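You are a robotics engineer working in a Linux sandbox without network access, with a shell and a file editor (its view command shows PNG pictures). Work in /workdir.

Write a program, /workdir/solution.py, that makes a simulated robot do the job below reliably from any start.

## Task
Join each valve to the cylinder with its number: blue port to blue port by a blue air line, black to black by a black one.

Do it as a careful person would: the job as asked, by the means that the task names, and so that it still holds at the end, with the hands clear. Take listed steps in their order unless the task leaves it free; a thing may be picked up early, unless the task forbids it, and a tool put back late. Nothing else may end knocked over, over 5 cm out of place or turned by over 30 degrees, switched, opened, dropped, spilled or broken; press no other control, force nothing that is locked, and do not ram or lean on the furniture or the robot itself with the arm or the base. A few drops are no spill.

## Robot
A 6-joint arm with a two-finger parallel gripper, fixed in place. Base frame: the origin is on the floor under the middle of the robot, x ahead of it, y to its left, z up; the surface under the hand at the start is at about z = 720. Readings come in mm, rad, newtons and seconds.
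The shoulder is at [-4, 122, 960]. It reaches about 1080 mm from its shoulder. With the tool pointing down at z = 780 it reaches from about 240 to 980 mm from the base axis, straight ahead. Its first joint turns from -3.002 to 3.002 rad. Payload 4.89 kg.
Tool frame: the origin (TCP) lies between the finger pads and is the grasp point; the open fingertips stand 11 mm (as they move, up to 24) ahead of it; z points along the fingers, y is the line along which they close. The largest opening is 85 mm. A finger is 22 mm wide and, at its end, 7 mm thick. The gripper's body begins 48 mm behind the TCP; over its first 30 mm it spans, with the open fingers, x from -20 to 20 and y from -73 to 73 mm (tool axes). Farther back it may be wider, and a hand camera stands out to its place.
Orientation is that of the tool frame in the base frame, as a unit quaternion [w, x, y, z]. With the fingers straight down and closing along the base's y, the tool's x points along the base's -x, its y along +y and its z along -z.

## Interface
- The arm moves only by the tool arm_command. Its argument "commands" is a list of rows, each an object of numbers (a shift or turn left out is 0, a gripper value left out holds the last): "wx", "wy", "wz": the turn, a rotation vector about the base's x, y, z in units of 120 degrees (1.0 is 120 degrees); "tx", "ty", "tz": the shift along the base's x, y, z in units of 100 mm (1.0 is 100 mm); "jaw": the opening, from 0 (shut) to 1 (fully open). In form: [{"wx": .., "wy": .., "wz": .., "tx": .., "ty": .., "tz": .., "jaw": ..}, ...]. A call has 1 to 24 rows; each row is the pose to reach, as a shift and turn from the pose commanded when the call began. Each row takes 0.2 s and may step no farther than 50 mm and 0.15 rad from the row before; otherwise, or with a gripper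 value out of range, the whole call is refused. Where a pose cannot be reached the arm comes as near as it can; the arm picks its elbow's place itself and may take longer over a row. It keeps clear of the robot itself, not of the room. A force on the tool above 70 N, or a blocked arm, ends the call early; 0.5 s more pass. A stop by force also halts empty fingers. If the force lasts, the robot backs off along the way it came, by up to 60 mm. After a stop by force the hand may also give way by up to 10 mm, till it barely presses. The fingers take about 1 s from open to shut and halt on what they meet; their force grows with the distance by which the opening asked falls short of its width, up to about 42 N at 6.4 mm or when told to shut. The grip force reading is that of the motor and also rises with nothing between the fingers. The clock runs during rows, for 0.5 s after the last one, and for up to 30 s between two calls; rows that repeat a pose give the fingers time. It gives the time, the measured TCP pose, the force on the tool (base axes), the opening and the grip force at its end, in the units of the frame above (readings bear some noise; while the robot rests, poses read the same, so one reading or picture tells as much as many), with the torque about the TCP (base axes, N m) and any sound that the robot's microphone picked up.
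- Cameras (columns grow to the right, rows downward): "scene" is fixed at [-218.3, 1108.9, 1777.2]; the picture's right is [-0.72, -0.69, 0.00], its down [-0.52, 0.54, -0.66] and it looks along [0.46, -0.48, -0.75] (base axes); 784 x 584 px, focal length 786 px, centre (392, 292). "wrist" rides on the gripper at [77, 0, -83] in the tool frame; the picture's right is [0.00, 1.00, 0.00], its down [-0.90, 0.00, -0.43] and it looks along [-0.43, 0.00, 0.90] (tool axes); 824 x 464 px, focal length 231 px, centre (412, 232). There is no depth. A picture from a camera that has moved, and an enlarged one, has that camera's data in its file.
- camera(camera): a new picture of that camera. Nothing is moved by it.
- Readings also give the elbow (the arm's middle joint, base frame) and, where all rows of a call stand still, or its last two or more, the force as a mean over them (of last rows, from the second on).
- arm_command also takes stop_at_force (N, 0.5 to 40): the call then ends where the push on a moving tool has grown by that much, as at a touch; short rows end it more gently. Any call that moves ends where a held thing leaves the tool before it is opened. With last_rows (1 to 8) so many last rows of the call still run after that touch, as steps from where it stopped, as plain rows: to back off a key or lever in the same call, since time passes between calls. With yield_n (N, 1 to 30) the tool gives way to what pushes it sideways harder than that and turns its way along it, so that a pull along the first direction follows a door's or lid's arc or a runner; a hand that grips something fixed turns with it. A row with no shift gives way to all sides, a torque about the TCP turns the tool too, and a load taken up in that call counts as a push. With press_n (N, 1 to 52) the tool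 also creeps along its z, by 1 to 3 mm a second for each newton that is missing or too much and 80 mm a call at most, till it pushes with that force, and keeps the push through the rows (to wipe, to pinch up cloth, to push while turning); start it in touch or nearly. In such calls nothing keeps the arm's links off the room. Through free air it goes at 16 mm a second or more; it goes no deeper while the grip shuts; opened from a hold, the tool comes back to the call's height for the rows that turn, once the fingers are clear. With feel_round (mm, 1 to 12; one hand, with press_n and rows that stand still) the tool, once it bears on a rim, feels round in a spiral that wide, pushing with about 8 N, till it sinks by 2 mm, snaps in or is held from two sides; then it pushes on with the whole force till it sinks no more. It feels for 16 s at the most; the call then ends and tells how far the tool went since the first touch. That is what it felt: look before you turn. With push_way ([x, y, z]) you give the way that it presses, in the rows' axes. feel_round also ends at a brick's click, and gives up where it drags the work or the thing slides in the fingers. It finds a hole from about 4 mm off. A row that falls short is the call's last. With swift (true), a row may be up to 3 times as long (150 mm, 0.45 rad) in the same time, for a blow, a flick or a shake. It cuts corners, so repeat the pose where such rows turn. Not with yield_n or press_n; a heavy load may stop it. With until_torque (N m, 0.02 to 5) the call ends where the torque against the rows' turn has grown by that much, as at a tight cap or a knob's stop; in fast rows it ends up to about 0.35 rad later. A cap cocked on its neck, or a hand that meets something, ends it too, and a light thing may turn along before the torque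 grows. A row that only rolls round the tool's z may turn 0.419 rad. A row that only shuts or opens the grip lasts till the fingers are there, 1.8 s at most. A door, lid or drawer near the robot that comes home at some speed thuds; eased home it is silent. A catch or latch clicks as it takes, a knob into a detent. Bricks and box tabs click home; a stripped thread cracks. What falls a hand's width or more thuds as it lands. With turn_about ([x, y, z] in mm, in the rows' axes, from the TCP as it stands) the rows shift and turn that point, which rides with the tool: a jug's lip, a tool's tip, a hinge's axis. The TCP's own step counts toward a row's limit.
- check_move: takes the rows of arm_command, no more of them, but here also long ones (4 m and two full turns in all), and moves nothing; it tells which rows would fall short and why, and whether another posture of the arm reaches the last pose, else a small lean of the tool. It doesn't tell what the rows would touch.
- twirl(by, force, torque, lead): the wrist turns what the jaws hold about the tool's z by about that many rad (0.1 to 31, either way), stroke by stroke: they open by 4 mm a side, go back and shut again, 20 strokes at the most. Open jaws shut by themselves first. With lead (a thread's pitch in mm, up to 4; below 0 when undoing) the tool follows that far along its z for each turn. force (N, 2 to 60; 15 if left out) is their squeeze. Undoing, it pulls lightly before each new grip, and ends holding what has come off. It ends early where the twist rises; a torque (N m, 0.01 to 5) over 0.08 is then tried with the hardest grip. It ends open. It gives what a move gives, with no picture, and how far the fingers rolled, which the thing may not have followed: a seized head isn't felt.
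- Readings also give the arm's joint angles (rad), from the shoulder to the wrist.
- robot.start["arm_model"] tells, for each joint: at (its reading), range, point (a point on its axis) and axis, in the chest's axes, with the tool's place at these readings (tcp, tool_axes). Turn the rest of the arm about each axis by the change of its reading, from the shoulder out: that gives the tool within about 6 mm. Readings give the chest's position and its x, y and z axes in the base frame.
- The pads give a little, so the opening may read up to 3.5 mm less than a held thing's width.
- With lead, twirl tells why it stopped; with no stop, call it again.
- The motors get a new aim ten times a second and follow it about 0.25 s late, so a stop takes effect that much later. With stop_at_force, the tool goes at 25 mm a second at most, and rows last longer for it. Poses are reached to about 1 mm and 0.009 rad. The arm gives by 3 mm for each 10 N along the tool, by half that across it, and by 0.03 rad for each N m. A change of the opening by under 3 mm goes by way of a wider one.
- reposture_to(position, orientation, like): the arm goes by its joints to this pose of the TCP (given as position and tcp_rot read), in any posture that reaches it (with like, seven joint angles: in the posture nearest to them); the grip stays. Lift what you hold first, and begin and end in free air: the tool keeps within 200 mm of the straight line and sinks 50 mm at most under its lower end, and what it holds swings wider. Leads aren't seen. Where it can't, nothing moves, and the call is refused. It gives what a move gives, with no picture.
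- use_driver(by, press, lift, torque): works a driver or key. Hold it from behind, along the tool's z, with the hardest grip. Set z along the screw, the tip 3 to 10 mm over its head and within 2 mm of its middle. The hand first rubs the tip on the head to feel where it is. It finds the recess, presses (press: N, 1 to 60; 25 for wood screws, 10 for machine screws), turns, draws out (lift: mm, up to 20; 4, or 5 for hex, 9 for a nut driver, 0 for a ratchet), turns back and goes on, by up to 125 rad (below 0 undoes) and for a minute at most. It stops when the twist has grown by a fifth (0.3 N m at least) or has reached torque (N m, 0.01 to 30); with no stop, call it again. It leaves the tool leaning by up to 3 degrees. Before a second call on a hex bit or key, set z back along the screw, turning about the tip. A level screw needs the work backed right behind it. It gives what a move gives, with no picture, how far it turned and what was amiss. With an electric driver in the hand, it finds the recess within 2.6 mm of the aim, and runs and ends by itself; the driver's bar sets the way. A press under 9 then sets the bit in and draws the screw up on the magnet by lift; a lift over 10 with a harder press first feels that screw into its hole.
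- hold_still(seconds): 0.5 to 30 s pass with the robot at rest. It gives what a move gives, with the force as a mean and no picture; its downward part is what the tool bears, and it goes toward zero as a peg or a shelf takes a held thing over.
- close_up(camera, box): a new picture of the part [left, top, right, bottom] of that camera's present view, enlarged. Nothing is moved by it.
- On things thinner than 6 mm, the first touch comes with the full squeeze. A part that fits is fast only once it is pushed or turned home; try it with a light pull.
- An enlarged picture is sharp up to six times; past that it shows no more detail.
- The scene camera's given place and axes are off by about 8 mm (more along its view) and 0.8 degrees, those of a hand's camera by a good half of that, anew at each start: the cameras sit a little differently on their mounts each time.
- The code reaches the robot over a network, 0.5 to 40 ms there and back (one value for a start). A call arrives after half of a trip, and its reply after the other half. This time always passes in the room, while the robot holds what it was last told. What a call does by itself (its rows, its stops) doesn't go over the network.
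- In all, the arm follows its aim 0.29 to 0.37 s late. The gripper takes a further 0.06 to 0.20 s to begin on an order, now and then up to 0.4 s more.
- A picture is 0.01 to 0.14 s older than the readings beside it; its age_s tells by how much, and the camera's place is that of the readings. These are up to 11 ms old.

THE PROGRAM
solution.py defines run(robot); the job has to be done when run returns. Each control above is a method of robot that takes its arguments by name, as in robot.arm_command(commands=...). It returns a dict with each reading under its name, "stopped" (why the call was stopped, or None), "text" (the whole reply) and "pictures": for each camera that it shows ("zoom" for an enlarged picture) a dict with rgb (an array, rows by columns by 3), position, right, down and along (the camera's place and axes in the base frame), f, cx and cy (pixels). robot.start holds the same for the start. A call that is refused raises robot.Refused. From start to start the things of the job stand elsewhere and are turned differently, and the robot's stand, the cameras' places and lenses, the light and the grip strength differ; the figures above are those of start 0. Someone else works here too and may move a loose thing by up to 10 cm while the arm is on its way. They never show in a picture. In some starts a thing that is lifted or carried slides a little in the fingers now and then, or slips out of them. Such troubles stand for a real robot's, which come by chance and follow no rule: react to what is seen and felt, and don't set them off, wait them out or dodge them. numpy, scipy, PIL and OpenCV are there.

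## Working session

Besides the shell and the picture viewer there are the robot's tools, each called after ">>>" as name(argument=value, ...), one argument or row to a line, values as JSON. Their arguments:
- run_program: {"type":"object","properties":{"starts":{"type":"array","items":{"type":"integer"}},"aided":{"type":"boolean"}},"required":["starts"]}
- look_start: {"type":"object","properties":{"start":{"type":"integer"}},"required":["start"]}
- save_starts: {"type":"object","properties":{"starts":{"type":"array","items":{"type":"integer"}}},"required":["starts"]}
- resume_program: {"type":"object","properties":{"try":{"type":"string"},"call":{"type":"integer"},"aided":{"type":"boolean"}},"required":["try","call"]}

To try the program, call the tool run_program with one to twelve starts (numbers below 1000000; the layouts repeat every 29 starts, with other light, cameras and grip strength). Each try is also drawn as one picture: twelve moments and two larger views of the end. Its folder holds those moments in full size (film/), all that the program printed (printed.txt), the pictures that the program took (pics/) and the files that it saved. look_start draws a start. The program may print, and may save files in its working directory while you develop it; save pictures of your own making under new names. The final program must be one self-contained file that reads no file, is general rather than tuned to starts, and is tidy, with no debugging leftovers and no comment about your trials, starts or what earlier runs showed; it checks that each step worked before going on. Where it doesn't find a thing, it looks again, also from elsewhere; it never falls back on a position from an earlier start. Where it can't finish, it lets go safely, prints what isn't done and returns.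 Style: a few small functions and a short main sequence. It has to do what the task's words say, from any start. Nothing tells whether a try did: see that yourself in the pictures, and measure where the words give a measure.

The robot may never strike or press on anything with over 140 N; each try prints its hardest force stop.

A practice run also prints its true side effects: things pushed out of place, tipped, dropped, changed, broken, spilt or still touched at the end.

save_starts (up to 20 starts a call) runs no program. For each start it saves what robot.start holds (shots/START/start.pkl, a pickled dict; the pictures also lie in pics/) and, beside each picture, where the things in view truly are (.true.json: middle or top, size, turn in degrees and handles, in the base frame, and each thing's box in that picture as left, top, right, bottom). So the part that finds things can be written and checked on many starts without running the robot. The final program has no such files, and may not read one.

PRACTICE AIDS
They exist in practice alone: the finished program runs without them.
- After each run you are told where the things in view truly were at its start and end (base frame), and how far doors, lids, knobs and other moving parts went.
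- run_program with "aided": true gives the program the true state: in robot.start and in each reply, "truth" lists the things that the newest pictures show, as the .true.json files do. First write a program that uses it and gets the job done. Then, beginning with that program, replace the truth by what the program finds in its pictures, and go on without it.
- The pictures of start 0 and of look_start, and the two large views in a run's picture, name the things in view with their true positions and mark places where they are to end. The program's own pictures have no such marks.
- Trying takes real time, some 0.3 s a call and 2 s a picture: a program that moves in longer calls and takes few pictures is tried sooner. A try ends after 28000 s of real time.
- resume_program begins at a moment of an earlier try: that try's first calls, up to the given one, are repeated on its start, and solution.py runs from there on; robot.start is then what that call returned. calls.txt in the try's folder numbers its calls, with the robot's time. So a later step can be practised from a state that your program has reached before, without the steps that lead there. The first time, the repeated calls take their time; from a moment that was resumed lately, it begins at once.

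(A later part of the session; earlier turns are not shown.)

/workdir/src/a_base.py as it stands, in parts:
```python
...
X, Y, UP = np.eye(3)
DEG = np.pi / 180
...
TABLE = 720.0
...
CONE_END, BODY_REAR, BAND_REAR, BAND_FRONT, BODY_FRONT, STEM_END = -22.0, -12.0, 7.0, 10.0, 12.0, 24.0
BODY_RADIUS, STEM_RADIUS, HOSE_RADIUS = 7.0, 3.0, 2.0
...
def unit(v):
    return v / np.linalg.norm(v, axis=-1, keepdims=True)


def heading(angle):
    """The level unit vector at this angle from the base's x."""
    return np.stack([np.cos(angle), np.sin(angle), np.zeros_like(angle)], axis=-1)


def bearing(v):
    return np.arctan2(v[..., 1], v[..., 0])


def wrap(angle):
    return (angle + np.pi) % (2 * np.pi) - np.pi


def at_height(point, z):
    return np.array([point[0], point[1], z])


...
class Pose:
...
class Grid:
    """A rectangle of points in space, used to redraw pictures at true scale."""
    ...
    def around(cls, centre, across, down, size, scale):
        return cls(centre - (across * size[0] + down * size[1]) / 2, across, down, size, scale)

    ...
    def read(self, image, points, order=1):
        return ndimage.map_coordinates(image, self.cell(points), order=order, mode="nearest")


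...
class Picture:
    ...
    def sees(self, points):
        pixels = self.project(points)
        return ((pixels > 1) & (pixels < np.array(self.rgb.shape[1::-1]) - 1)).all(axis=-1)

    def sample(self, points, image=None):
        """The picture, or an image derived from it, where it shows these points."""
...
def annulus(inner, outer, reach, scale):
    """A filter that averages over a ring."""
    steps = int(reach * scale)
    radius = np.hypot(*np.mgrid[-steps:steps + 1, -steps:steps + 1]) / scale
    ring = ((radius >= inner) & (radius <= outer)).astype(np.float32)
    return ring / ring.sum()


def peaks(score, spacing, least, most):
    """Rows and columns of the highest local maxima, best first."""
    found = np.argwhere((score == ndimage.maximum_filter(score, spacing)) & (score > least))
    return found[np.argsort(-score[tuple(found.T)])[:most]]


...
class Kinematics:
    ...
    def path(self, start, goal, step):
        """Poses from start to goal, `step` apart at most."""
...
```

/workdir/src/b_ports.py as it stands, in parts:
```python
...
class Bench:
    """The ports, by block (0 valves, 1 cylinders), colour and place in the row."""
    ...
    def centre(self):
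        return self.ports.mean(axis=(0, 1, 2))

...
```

```bash
cd /workdir; cat > src/c_see.py <<'EOF'
# ---------------------------------------------------------------- couplings

@dataclass
class Coupling:
    centre: np.ndarray      # the middle of the body
    axis: np.ndarray        # towards the stem
    clarity: float = 0.0    # how well the pictures show its outline

    def at(self, along):
        return self.centre + np.multiply.outer(along, self.axis)

    @property
    def lies_flat(self):
        return abs(self.centre[2] - TABLE - BODY_RADIUS) < 1.2 and abs(self.axis[2]) < 0.09


def table_colour(pictures):
    pixels = np.concatenate([picture.rgb[::4, ::4].reshape(-1, 3) for picture in pictures])
    pixels = pixels[(pixels[:, 0] > 1.08 * pixels[:, 2]) & (pixels[:, 0] < 1.6 * pixels[:, 2])]
    return np.median(pixels[pixels[:, 1] >= np.percentile(pixels[:, 1], 30)], axis=0)


def tinted(picture, table, colour):
    """The picture as log shades of the table's colour, with a fourth layer for `colour` (0 to 1)."""
    shade = cv2.GaussianBlur(picture.rgb, (0, 0), 0.6) / table.astype(np.float32)
    blue = np.clip(((shade[..., 2] - shade[..., 0]) / (shade[..., 2] + 0.15) - 0.2) / 0.3, 0, 1)
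    black = np.clip((0.72 - shade.mean(axis=2)) / 0.3, 0, 1) * (1 - blue)
    return replace(picture, rgb=np.dstack([np.log(shade + 0.12), blue if colour == "blue" else black]))


def coupling_outline():
    """Points on a coupling's edges.

    Columns: along the axis, sideways, towards the camera if that is behind the point, the same if
    it is ahead, the step across the edge (along, sideways), and whether that step leaves the colour.
    """
    rows = []
    depth = lambda radius, side: np.sqrt(radius ** 2 - side ** 2)
    for side in np.linspace(-5.4, 5.4, 9):
        rows += [(BAND_REAR, side, depth(7.1, side), depth(7.1, side), 1, 0, 1),
                 (BAND_FRONT, side, depth(7.1, side), depth(7.1, side), -1, 0, 1)]
    for side in np.linspace(-3.2, 3.2, 6):
        rows.append((BODY_REAR, side, depth(4.5, side), depth(BODY_RADIUS, side), -1, 0, 1))
    for side in np.linspace(-1.8, 1.8, 3):
        rows += [(BODY_FRONT, side, depth(BODY_RADIUS, side), depth(STEM_RADIUS, side), 1, 0, 1),
                 (STEM_END, side, depth(2.8, side), -depth(2.8, side), 1, 0, 0),
                 (CONE_END, side / 2, depth(HOSE_RADIUS, side / 2), depth(3.2, side / 2), 1, 0, 1)]
    for sign in (-1, 1):
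        rows += [(BODY_REAR, sign * 5.6, -4.2, 4.2, -1, 0, 1), (BODY_FRONT, sign * 5.0, 4.9, -4.9, 1, 0, 1)]
        rows += [(along, sign * BODY_RADIUS, 0, 0, 0, sign, 1) for along in np.linspace(-10, 5, 7)]
        rows += [(along, sign * STEM_RADIUS, 0, 0, 0, sign, 0) for along in np.linspace(16, 22.5, 5)]
        rows += [(along, sign * (6.06 + 0.13 * along), 0, 0, 0, sign, 0) for along in np.linspace(-21, -15, 4)]
    return np.array(rows)


OUTLINE = coupling_outline()


def outline_match(view, centres, axes, width):
    """How well a tinted picture shows a coupling at each of these poses, from 0 to 1."""
    along, side, behind, ahead, step_along, step_side, coloured = OUTLINE.T
    sight = view.camera.position - centres
    sideways = unit(np.cross(axes, sight))
    towards = np.cross(sideways, axes)
    height = np.where((sight * axes).sum(axis=1)[:, None] > along, ahead, behind)
    axes, sideways, towards = axes[:, None], sideways[:, None], towards[:, None]
    points = centres[:, None] + along[:, None] * axes + side[:, None] * sideways + height[..., None] * towards
    step = width * (step_along[:, None] * axes + step_side[:, None] * sideways)
    change = view.sample(points - step) - view.sample(points + step)
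    contrast = np.tanh(np.linalg.norm(change[..., :3], axis=2) / 0.6)
    return (np.where(coloured, (contrast + change[..., 3]) / 2, contrast) * view.sees(points)).mean(axis=1)


def fit_coupling(views, guess, shifts, turns, width=(1.2, 0.5)):
    """The coupling near the guess that the views show best.

    `shifts` and `turns` list the vectors by which its middle and its axis may well be off.
    """
    freedom = np.array([[*shift, 0, 0, 0] for shift in shifts] + [[0, 0, 0, *turn] for turn in turns])
    random = np.random.default_rng(0)
    mean, spread = np.zeros(len(freedom)), np.eye(len(freedom))
    for step in np.geomspace(*width, 8):
        trials = np.vstack([mean, random.multivariate_normal(mean, spread, 90 * len(freedom))])
        change = trials @ freedom
        centres, axes = guess.centre + change[:, :3], unit(guess.axis + change[:, 3:])
        score = np.mean([outline_match(view, centres, axes, step) for view in views], axis=0)
        best = np.argsort(0.002 * (trials ** 2).sum(axis=1) - score)[:8 * len(freedom)]
        mean, spread = trials[best].mean(axis=0), 1.3 * np.cov(trials[best].T) + 0.08 * spread
    return Coupling(centres[best[0]], axes[best[0]], score[best[0]])


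def fit_lying(views, guess, reach):
    """Fit a coupling that lies on the table; several views also tell its height and slope."""
    sideways = unit(np.cross(UP, guess.axis))
    shifts, turns = [reach * guess.axis, reach * sideways], [0.06 * reach * sideways]
    if len(views) > 1:
        shifts, turns = shifts + [1.2 * UP], turns + [0.05 * UP]
    return fit_coupling(views, guess, shifts, turns)


def fused(views, points):
    """The colour's layer at these points, in each view that sees them (else nan)."""
    return np.array([np.where(view.sees(points), view.sample(points)[..., 3], np.nan) for view in views])


def mean_seen(layers):
    return np.nansum(layers, axis=0) / np.maximum(np.isfinite(layers).sum(axis=0), 1)


def find_couplings(views, grid):
    """All couplings of the views' colour that lie in the grid's area, clearest first."""
    body = mean_seen(fused(views, grid.points() + UP * BODY_RADIUS)).astype(np.float32)
    blob = cv2.filter2D(body, -1, annulus(0, 6, 18, grid.scale) - 0.7 * annulus(12, 18, 18, grid.scale))
    ways = heading(np.arange(24) * np.pi / 12)
    shifts = [(along, side) for along in np.arange(-1.5, 6.1, 1.5) for side in (-2, 0, 2)]
    axes = np.repeat(ways, len(shifts), axis=0)
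    offsets = np.array([along * way + side * np.cross(UP, way) for way in ways for along, side in shifts])
    found = []
    for row, column in peaks(blob, int(9 * grid.scale), 0.36, 24):
        point = grid.point(row, column) + UP * BODY_RADIUS
        seeing = [view for view in views if view.sees(point + 20 * ways).all()]
        if seeing:
            score = np.mean([outline_match(view, point + offsets, axes, 1.4) for view in seeing], axis=0)
            if score.max() > 0.22:
                found.append(fit_lying(seeing, Coupling(point + offsets[score.argmax()], axes[score.argmax()]), 1.5))
    couplings = []
    for coupling in sorted(found, key=lambda coupling: -coupling.clarity):
        if coupling.clarity > 0.2 and all(np.linalg.norm(coupling.centre - other.centre) > 12 for other in couplings):
            couplings.append(coupling)
    return couplings


EOF
cat > dev/t_see.py <<'EOF'
import sys,pickle,json,time,glob; sys.path.insert(0,'/workdir/dev')
exec(''.join(open(f'/workdir/src/{n}.py').read() for n in ('a_base','b_ports','c_see')))
np.set_printoptions(precision=2,suppress=True,linewidth=200)
def load(s,side):
    d=pickle.load(open(f'/workdir/runs/008_start{s}/survey.pkl','rb')); bench=Bench(d['bench'])
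    pics=[Picture(r.astype(np.float32),Pose(p,a),f,c) for r,p,a,f,c in d[side]]
    grid=Grid.around(at_height(bench.centre+side*350*bench.along,TABLE),bench.along,bench.across,(500,560),1.5)
    return bench,pics,grid
if __name__=='__main__':
  for s in [0,3,9,10,15,17,21,22,25]:
    T=[x for x in json.load(open(f'/workdir/shots/{s}/pics/000_scene.true.json'))['things'] if x['name']=='hose coupling']
    for side,col in ((1,'blue'),(-1,'black')):
        bench,pics,grid=load(s,side); t=time.time()
        tc=table_colour(pics); views=[tinted(p,tc,col) for p in pics]
        cs=find_couplings(views,grid)
        err=[]
        for c in cs:
            d=[np.linalg.norm(c.at(1.)-x['centre']) for x in T]; k=np.argmin(d)
            if d[k]<10: err.append((d[k],abs(wrap(2*(bearing(c.axis)-(T[k]['yaw']-90)*DEG)))/2/DEG))
        print(s,col,tc,f'{time.time()-t:.1f}s',np.array([c.clarity for c in cs]),'z',np.array([c.centre[2]-727 for c in cs[:8]]).round(1),'pitch',np.abs([c.axis[2]/DEG for c in cs[:8]]).max().round(1),len(err),np.max(err,axis=0))
EOF
python3 dev/t_see.py
```

```text
0 blue [140. 135. 120.] 4.0s [0.57 0.56 0.55 0.55 0.54 0.52 0.52 0.51 0.23 0.23 0.22 0.21 0.21 0.2  0.2 ] z [ 0.4  0.5 -0.4 -0.   0.2  0.4  0.5  0.6] pitch 3.6 8 [ 1.33 14.82]
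0 black [144. 139. 124.] 2.6s [0.56 0.56 0.56 0.52 0.5  0.49 0.49 0.47 0.26 0.25 0.23 0.23] z [-1.4 -1.4  0.   0.2 -0.8 -0.2  0.1  0.5] pitch 2.8 2 [0.65 0.23]
3 blue [133. 128. 109.] 3.6s [0.64 0.47 0.47 0.47 0.46 0.46 0.45 0.4  0.23 0.22] z [ 0.   0.9 -0.9  2.   2.4  0.   0.5  1.5] pitch 4.8 8 [ 2.59 51.32]
3 black [124. 119. 101.] 2.8s [0.64 0.51 0.51 0.45 0.45 0.44 0.41 0.38 0.25 0.25 0.24 0.2  0.2 ] z [ 0.   3.2  3.4  3.3  3.3  2.7 -1.4 -0.8] pitch 4.2 2 [4.62 8.38]
9 blue [159. 155. 139.] 3.2s [0.57 0.51 0.51 0.51 0.51 0.45 0.45 0.22 0.21 0.2  0.2 ] z [0.  2.9 2.2 3.  4.4 3.1 3.5 0. ] pitch 1.6 7 [4.42 5.49]
9 black [155. 151. 135.] 2.8s [0.55 0.47 0.45 0.44 0.44 0.41 0.41 0.39 0.23 0.23 0.21 0.2 ] z [0.  2.4 0.6 3.4 0.  3.4 3.5 2.1] pitch 3.8 2 [1.21 0.43]
10 blue [144. 138. 118.] 2.6s [0.63 0.62 0.59 0.59 0.59 0.59 0.57 0.27 0.25 0.24 0.24 0.24 0.23 0.21 0.2 ] z [-3.   0.  -2.9 -2.1 -2.9  0.  -2.6 -0.1] pitch 3.3 7 [3.06 2.92]
10 black [145. 139. 118.] 2.4s [0.64 0.62 0.62 0.62 0.61 0.6  0.58 0.55 0.28 0.25 0.22 0.22 0.21 0.2 ] z [-3.3 -2.8 -4.4 -2.6 -3.7  0.5 -4.  -3.9] pitch 1.9 2 [3.62 6.34]
15 blue [161. 151. 133.] 4.0s [0.59 0.57 0.56 0.56 0.51 0.51 0.51 0.47 0.23 0.21 0.21 0.2 ] z [-1.4 -1.6 -2.  -2.  -0.7 -1.  -1.4 -0.6] pitch 1.8 8 [ 2.19 53.28]
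15 black [163. 153. 135.] 2.3s [0.56 0.56 0.56 0.55 0.55 0.54 0.54 0.53 0.27 0.23 0.22 0.21] z [-2.7 -1.5 -1.3 -2.  -2.5 -2.2  0.  -1.5] pitch 2.7 2 [2.2  3.11]
17 blue [139. 138. 126.] 3.0s [0.53 0.53 0.51 0.51 0.49 0.49 0.47 0.43 0.24 0.23 0.21 0.21 0.2  0.2 ] z [-6.6 -4.7 -8.4 -3.3 -3.  -2.6 -3.1 -5.7] pitch 5.3 8 [ 8.38 54.34]
17 black [145. 144. 132.] 2.0s [0.54 0.53 0.51 0.46 0.43 0.43 0.4  0.39 0.28 0.26 0.25 0.24 0.23 0.22 0.21 0.21] z [-6.5 -8.   0.  -4.6 -3.  -3.5 -1.5 -2.4] pitch 7.2 2 [6.87 2.47]
21 blue [159. 150. 136.] 2.2s [0.59 0.57 0.57 0.43 0.43 0.42 0.41 0.27 0.26 0.25 0.24 0.24 0.24 0.24 0.23 0.22] z [ 0.  -0.9  0.  -4.7 -2.6 -1.8 -4.1  0. ] pitch 4.3 7 [4.83 2.92]
21 black [157. 148. 133.] 1.6s [0.55 0.53 0.5  0.49 0.48 0.47 0.47 0.3  0.28 0.25 0.23 0.22] z [ 0.   0.  -5.8 -5.4 -2.1 -1.2 -3.3  0. ] pitch 2.6 1 [2.99 0.7 ]
22 blue [153. 145. 123.] 3.2s [0.57 0.55 0.51 0.5  0.5  0.5  0.48 0.47 0.24 0.22 0.22 0.21 0.21 0.21] z [ 0.   0.  -0.6 -1.4 -2.5 -0.3 -0.7 -0.3] pitch 4.0 8 [2.54 4.27]
22 black [154. 145. 123.] 2.4s [0.53 0.53 0.49 0.49 0.48 0.46 0.46 0.44 0.31 0.24 0.23 0.21 0.21] z [-2.5  0.  -2.6 -1.5 -0.9 -1.1 -1.3 -1.6] pitch 4.7 2 [1.97 4.51]
25 blue [142. 137. 120.] 1.9s [0.59 0.56 0.56 0.54 0.54 0.54 0.53 0.53 0.23 0.23 0.21 0.2 ] z [ 0.  -2.3  0.   0.   0.   0.  -1.4  0. ] pitch 1.4 8 [2.49 4.06]
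25 black [147. 142. 125.] 1.6s [0.58 0.57 0.57 0.57 0.56 0.55 0.54 0.54 0.25 0.25 0.24 0.21 0.21 0.2 ] z [ 0.   0.  -1.9 -1.4 -0.8 -1.9  0.  -2.2] pitch 3.1 2 [1.08 8.5 ]
```

```bash
cd /workdir && ls -la . src dev runs && wc -l src/*.py && cat src/a_base.py
```

```text
.:
total 56
drwxr-xr-x  8 agent agent  4096 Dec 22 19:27 .
drwxr-xr-x 22 root  root   4096 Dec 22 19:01 ..
drwxr-xr-x  2 agent agent  4096 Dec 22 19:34 dev
drwxr-xr-x  2 agent agent  4096 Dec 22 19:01 pics
drwxr-xr-x 21 agent agent  4096 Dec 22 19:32 runs
drwxr-xr-x 31 agent agent  4096 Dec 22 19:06 shots
-rw-r--r--  1 agent agent 21337 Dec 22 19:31 solution.py
drwxr-xr-x  2 agent agent  4096 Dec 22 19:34 src
drwxr-xr-x  3 agent agent  4096 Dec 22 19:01 start0

dev:
total 20476
drwxr-xr-x 2 agent agent    4096 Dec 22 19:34 .
drwxr-xr-x 8 agent agent    4096 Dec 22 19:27 ..
-rw-r--r-- 1 agent agent    2766 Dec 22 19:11 ba0.py
-rw-r--r-- 1 agent agent     616 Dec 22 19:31 collect.py
-rw-r--r-- 1 agent agent    2454 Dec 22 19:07 lib0.py
-rw-r--r-- 1 agent agent 3845663 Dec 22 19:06 m0.png
-rw-r--r-- 1 agent agent 3834574 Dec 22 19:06 m12.png
-rw-r--r-- 1 agent agent 3892123 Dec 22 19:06 m18.png
-rw-r--r-- 1 agent agent 3271096 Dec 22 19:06 m24.png
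-rw-r--r-- 1 agent agent 3770114 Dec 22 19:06 m6.png
-rw-r--r-- 1 agent agent    1849 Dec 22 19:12 meas.py
-rw-r--r-- 1 agent agent     868 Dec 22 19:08 mont.py
-rw-r--r-- 1 agent agent    1700 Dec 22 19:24 rough.py
-rw-r--r-- 1 agent agent    1391 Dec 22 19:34 t_see.py
-rw-r--r-- 1 agent agent 2305865 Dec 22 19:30 v.png

runs:
total 84
drwxr-xr-x 21 agent agent 4096 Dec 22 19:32 .
drwxr-xr-x  8 agent agent 4096 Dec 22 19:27 ..
drwxr-xr-x  4 agent agent 4096 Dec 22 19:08 003_start0
drwxr-xr-x  4 agent agent 4096 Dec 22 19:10 004_start0
drwxr-xr-x  4 agent agent 4096 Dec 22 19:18 005_start0
drwxr-xr-x  4 agent agent 4096 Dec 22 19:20 006_start0
drwxr-xr-x  4 agent agent 4096 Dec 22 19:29 007_start10
drwxr-xr-x  4 agent agent 4096 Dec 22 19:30 007_start13
drwxr-xr-x  4 agent agent 4096 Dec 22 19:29 007_start17
drwxr-xr-x  4 agent agent 4096 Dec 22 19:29 007_start22
drwxr-xr-x  4 agent agent 4096 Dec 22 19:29 007_start25
drwxr-xr-x  4 agent agent 4096 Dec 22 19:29 007_start5
drwxr-xr-x  4 agent agent 4096 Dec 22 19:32 008_start0
drwxr-xr-x  4 agent agent 4096 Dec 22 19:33 008_start10
drwxr-xr-x  4 agent agent 4096 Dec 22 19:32 008_start15
drwxr-xr-x  4 agent agent 4096 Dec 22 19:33 008_start17
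drwxr-xr-x  4 agent agent 4096 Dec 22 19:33 008_start21
drwxr-xr-x  4 agent agent 4096 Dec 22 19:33 008_start22
drwxr-xr-x  4 agent agent 4096 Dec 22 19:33 008_start25
drwxr-xr-x  4 agent agent 4096 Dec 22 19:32 008_start3
drwxr-xr-x  4 agent agent 4096 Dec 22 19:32 008_start9

src:
total 40
drwxr-xr-x 2 agent agent  4096 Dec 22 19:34 .
drwxr-xr-x 8 agent agent  4096 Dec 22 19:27 ..
-rw-r--r-- 1 agent agent 11971 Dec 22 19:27 a_base.py
-rw-r--r-- 1 agent agent  8750 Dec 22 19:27 b_ports.py
-rw-r--r-- 1 agent agent  6922 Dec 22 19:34 c_see.py
  302 src/a_base.py
  173 src/b_ports.py
  132 src/c_see.py
  607 total
"""Join each valve to the cylinder with its number, with one blue and one black air line.

The couplings lie flat and the ports face up. So a coupling is taken with the hand leaning over
its hose, swung upright and felt into its port. Lengths are in mm, angles in rad, forces in N.
"""
import itertools
from dataclasses import dataclass, field, replace

import cv2
import numpy as np
from scipy import ndimage, optimize
from scipy.spatial import cKDTree
from scipy.spatial.transform import Rotation

X, Y, UP = np.eye(3)
DEG = np.pi / 180
COLOURS = ("blue", "black")

TABLE = 720.0
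PORT_HEIGHT = 46.0              # over the table, roughly; each port is measured
PORT_GAP = 40.0                 # from a blue port to the black one beside it
LABEL_GAP, LABEL_DROP = 29.0, 9.0   # from a blue port to its number, sideways and down

# A coupling along its axis, from the middle of its body towards the stem.
CONE_END, BODY_REAR, BAND_REAR, BAND_FRONT, BODY_FRONT, STEM_END = -22.0, -12.0, 7.0, 10.0, 12.0, 24.0
BODY_RADIUS, STEM_RADIUS, HOSE_RADIUS = 7.0, 3.0, 2.0

CAMERA_IN_TOOL = np.array([77.0, 0.0, -83.0])
JAW_SPAN = 85.0


class Trouble(Exception):
    """A step did not work out."""


# ---------------------------------------------------------------- geometry

def unit(v):
    return v / np.linalg.norm(v, axis=-1, keepdims=True)


def heading(angle):
    """The level unit vector at this angle from the base's x."""
    return np.stack([np.cos(angle), np.sin(angle), np.zeros_like(angle)], axis=-1)


def bearing(v):
    return np.arctan2(v[..., 1], v[..., 0])


def wrap(angle):
    return (angle + np.pi) % (2 * np.pi) - np.pi


def at_height(point, z):
    return np.array([point[0], point[1], z])


def attitude(yaw, tilt, roll=0.0):
    """Tool axes with the camera on the side `yaw` and the fingers swung to that side by `tilt`."""
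    return Rotation.from_euler("ZXY", [yaw, roll, -tilt]).as_matrix() * [1, -1, -1]


@dataclass
class Pose:
    position: np.ndarray
    axes: np.ndarray

    @classmethod
    def placing(cls, local, point, axes):
        """The pose with these axes that has the tool's point `local` at `point`."""
        return cls(point - axes @ local, axes)

    def world(self, local):
        return self.position + local @ self.axes.T

    def local(self, point):
        return (point - self.position) @ self.axes

    def shifted(self, by):
        return Pose(self.position + by, self.axes)

    def angles(self):
        """Yaw, tilt and roll, as `attitude` takes them."""
        yaw, roll, tilt = Rotation.from_matrix(self.axes * [1, -1, -1]).as_euler("ZXY")
        return np.array([yaw, -tilt, roll])


@dataclass
class Grid:
    """A rectangle of points in space, used to redraw pictures at true scale."""
    origin: np.ndarray
    across: np.ndarray
    down: np.ndarray
    size: tuple
    scale: float

    @classmethod
    def around(cls, centre, across, down, size, scale):
        return cls(centre - (across * size[0] + down * size[1]) / 2, across, down, size, scale)

    @property
    def shape(self):
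        return int(self.size[1] * self.scale) + 1, int(self.size[0] * self.scale) + 1

    def point(self, row, column):
        return self.origin + (np.multiply.outer(column, self.across) + np.multiply.outer(row, self.down)) / self.scale

    def points(self):
        return self.point(*np.indices(self.shape))

    def cell(self, points):
        """Rows and columns of these points."""
        offset = (points - self.origin) * self.scale
        return np.array([offset @ self.down, offset @ self.across])

    def read(self, image, points, order=1):
        return ndimage.map_coordinates(image, self.cell(points), order=order, mode="nearest")


# ---------------------------------------------------------------- pictures

@dataclass
class Picture:
    rgb: np.ndarray
    camera: Pose
    focal: float
    centre: np.ndarray

    @classmethod
    def of(cls, data):
        axes = np.column_stack([data["right"], data["down"], data["along"]])
        camera = Pose(np.array(data["position"], float), Rotation.from_matrix(axes).as_matrix())
        return cls(np.asarray(data["rgb"], np.float32), camera, data["f"], np.array([data["cx"], data["cy"]]))

    def corrected(self, error):
        """This picture with its camera shifted and turned by `error`, in the camera's axes."""
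        turn = Rotation.from_rotvec(error[3:]).as_matrix()
        return replace(self, camera=Pose(self.camera.world(error[:3]), self.camera.axes @ turn))

    def project(self, points):
        local = self.camera.local(points)
        return self.centre + self.focal * local[..., :2] / np.maximum(local[..., 2:], 1e-3)

    def sees(self, points):
        pixels = self.project(points)
        return ((pixels > 1) & (pixels < np.array(self.rgb.shape[1::-1]) - 1)).all(axis=-1)

    def sample(self, points, image=None):
        """The picture, or an image derived from it, where it shows these points."""
        image = self.rgb if image is None else image
        pixels = np.clip(self.project(points) - 0.5, -1e4, 1e4).astype(np.float32)
        sheet = pixels.reshape(-1, pixels.shape[-2], 2)
        values = cv2.remap(image, sheet, None, cv2.INTER_LINEAR, borderMode=cv2.BORDER_REPLICATE)
        return values.reshape(pixels.shape[:-1] + image.shape[2:])


def blueness(rgb):
    return np.clip((rgb[..., 2] - rgb[..., 0]) / (rgb[..., 2] + 30), 0, 0.5) * 2


def annulus(inner, outer, reach, scale):
    """A filter that averages over a ring."""
    steps = int(reach * scale)
    radius = np.hypot(*np.mgrid[-steps:steps + 1, -steps:steps + 1]) / scale
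    ring = ((radius >= inner) & (radius <= outer)).astype(np.float32)
    return ring / ring.sum()


def peaks(score, spacing, least, most):
    """Rows and columns of the highest local maxima, best first."""
    found = np.argwhere((score == ndimage.maximum_filter(score, spacing)) & (score > least))
    return found[np.argsort(-score[tuple(found.T)])[:most]]


# ---------------------------------------------------------------- the arm

class Kinematics:
    """Which poses the arm reaches in its present posture."""

    def __init__(self, start):
        model = start["arm_model"]
        points, axes = np.array(model["point"]), np.array(model["axis"])
        span = lambda a, b, axis: np.linalg.norm(np.cross(b - a, axis))
        self.foot = points[0] + start["chest position"]
        self.stretch = span(points[1], points[3], axes[1]) + span(points[3], points[4], axes[1])
        self.offset = (points[5] - points[0]) @ axes[1]
        self.wrist_link = (points[6] - points[5]) @ -axes[5]
        self.hand_length = (np.array(model["tcp"]) - points[5]) @ axes[6]

    def solve(self, pose):
        """The first joint's angle, the last one's, and the two ends of the link between the wrist's bends."""
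        wrist = pose.position - self.hand_length * pose.axes[:, 2]
        out = wrist - self.foot
        swing = bearing(out) - np.arcsin(min(1.0, self.offset / np.hypot(out[0], out[1])))
        link = unit(np.cross(pose.axes[:, 2], heading(swing + np.pi / 2)))
        spin = np.arctan2(-link @ pose.axes[:, 1], -link @ pose.axes[:, 0])
        return swing, spin, wrist, wrist - self.wrist_link * link

    def reaches(self, pose):
        swing, spin, wrist, bend = self.solve(pose)
        out = bend - self.foot
        distance = np.hypot(out @ heading(swing), out[2])
        sideways = abs(pose.axes[:, 2] @ heading(swing + np.pi / 2))
        return 260 < distance < self.stretch - 14 and abs(spin) < 2.85 and sideways < 0.92

    def angles(self, pose):
        """The pose's angles, with the yaw counted so that no turn passes the last joint's stop."""
        swing = self.solve(pose)[0]
        yaw, tilt, roll = pose.angles()
        return np.array([swing + (yaw - swing) % (2 * np.pi), tilt, roll])

    def path(self, start, goal, step):
        """Poses from start to goal, `step` apart at most."""
        first, last = self.angles(start), self.angles(goal)
        turn = np.abs(last - first).sum()
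        count = int(max(np.linalg.norm(goal.position - start.position) / step, turn / min(0.13, step / 60))) + 1
        return [Pose(start.position + share * (goal.position - start.position), attitude(*first + share * (last - first)))
                for share in np.arange(1, count + 1) / count]


class Arm:
    """Moves the hand and takes the hand camera's pictures."""

    def __init__(self, robot):
        self.robot = robot
        self.reading = robot.start
        self.kinematics = Kinematics(robot.start)
        self.camera_error = np.zeros(6)
        self.full_view = Picture.of(robot.start["pictures"]["wrist"])
        self.mount = Pose(self.pose.local(self.full_view.camera.position), self.pose.axes.T @ self.full_view.camera.axes)

    @property
    def pose(self):
        w, x, y, z = self.reading["tcp_rot"]
        return Pose(np.array(self.reading["position"], float), Rotation.from_quat([x, y, z, w]).as_matrix())

    @property
    def force(self):
        return np.array(self.reading.get("mean force", self.reading["contact_force"]))

    @property
    def opening(self):
        return self.reading["gripper_width"]

    def command(self, rows, **options):
        self.reading = self.robot.arm_command(commands=rows, **options)
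        return not self.reading["stopped"]

    def move(self, *goals, step=45.0, jaw=None, settle=1, **options):
        """Go through these poses; False if the move was stopped on its way."""
        poses = []
        for goal in goals:
            poses += self.kinematics.path(poses[-1] if poses else self.pose, goal, step)
        poses += poses[-1:] * settle
        base = self.pose
        for first in range(0, len(poses), 24):
            part = poses[first:first + 24]
            if not self.command([self.row(base, pose, jaw) for pose in part], **options):
                return False
            base = part[-1]
        return True

    @staticmethod
    def row(base, pose, jaw):
        shift = (pose.position - base.position) / 100
        turn = Rotation.from_matrix(pose.axes @ base.axes.T).as_rotvec() / (120 * DEG)
        row = dict(zip(("tx", "ty", "tz", "wx", "wy", "wz"), map(float, [*shift, *turn])))
        return row if jaw is None else dict(row, jaw=jaw / JAW_SPAN)

    def set_jaw(self, opening):
        self.command([{"jaw": opening / JAW_SPAN}] * 2)

    def zoom(self, box):
        self.reading = dict(self.reading, **self.robot.close_up(camera="wrist", box=[int(edge) for edge in box]))
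        return Picture.of(self.reading["pictures"]["zoom"]).corrected(self.camera_error)

    def look_at(self, points, margin):
        """An enlarged picture of these points and `margin` mm around them."""
        pose = self.pose
        view = replace(self.full_view, camera=Pose(pose.world(self.mount.position), pose.axes @ self.mount.axes))
        view = view.corrected(self.camera_error)
        points = np.reshape(points, (-1, 3))
        pixels = view.project(points)
        border = margin * view.focal / view.camera.local(points)[:, 2:]
        low, high = (pixels - border).min(axis=0), (pixels + border).max(axis=0)
        frame = np.array(view.rgb.shape[1::-1])
        size = frame * np.clip(((high - low) / frame).max(), 1 / 6, 1)
        corner = np.clip((low + high - size) / 2, 0, frame - size)
        return self.zoom([*corner, *corner + size])

    def viewpoint(self, target, distance, yaw, tilt):
        """A pose in reach from which the camera sees the target, above the fingers."""
        sight = unit(np.array([-0.13, 0.0, 1.0]))
        for lean in np.arange(0, 50, 5) * DEG:
            inward = Rotation.from_rotvec(lean * heading(bearing(target) - np.pi / 2)).as_matrix()
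            pose = Pose.placing(CAMERA_IN_TOOL + sight * distance, target, inward @ attitude(yaw, tilt))
            if self.kinematics.reaches(pose):
                return pose
        raise Trouble("no place to look from")
```

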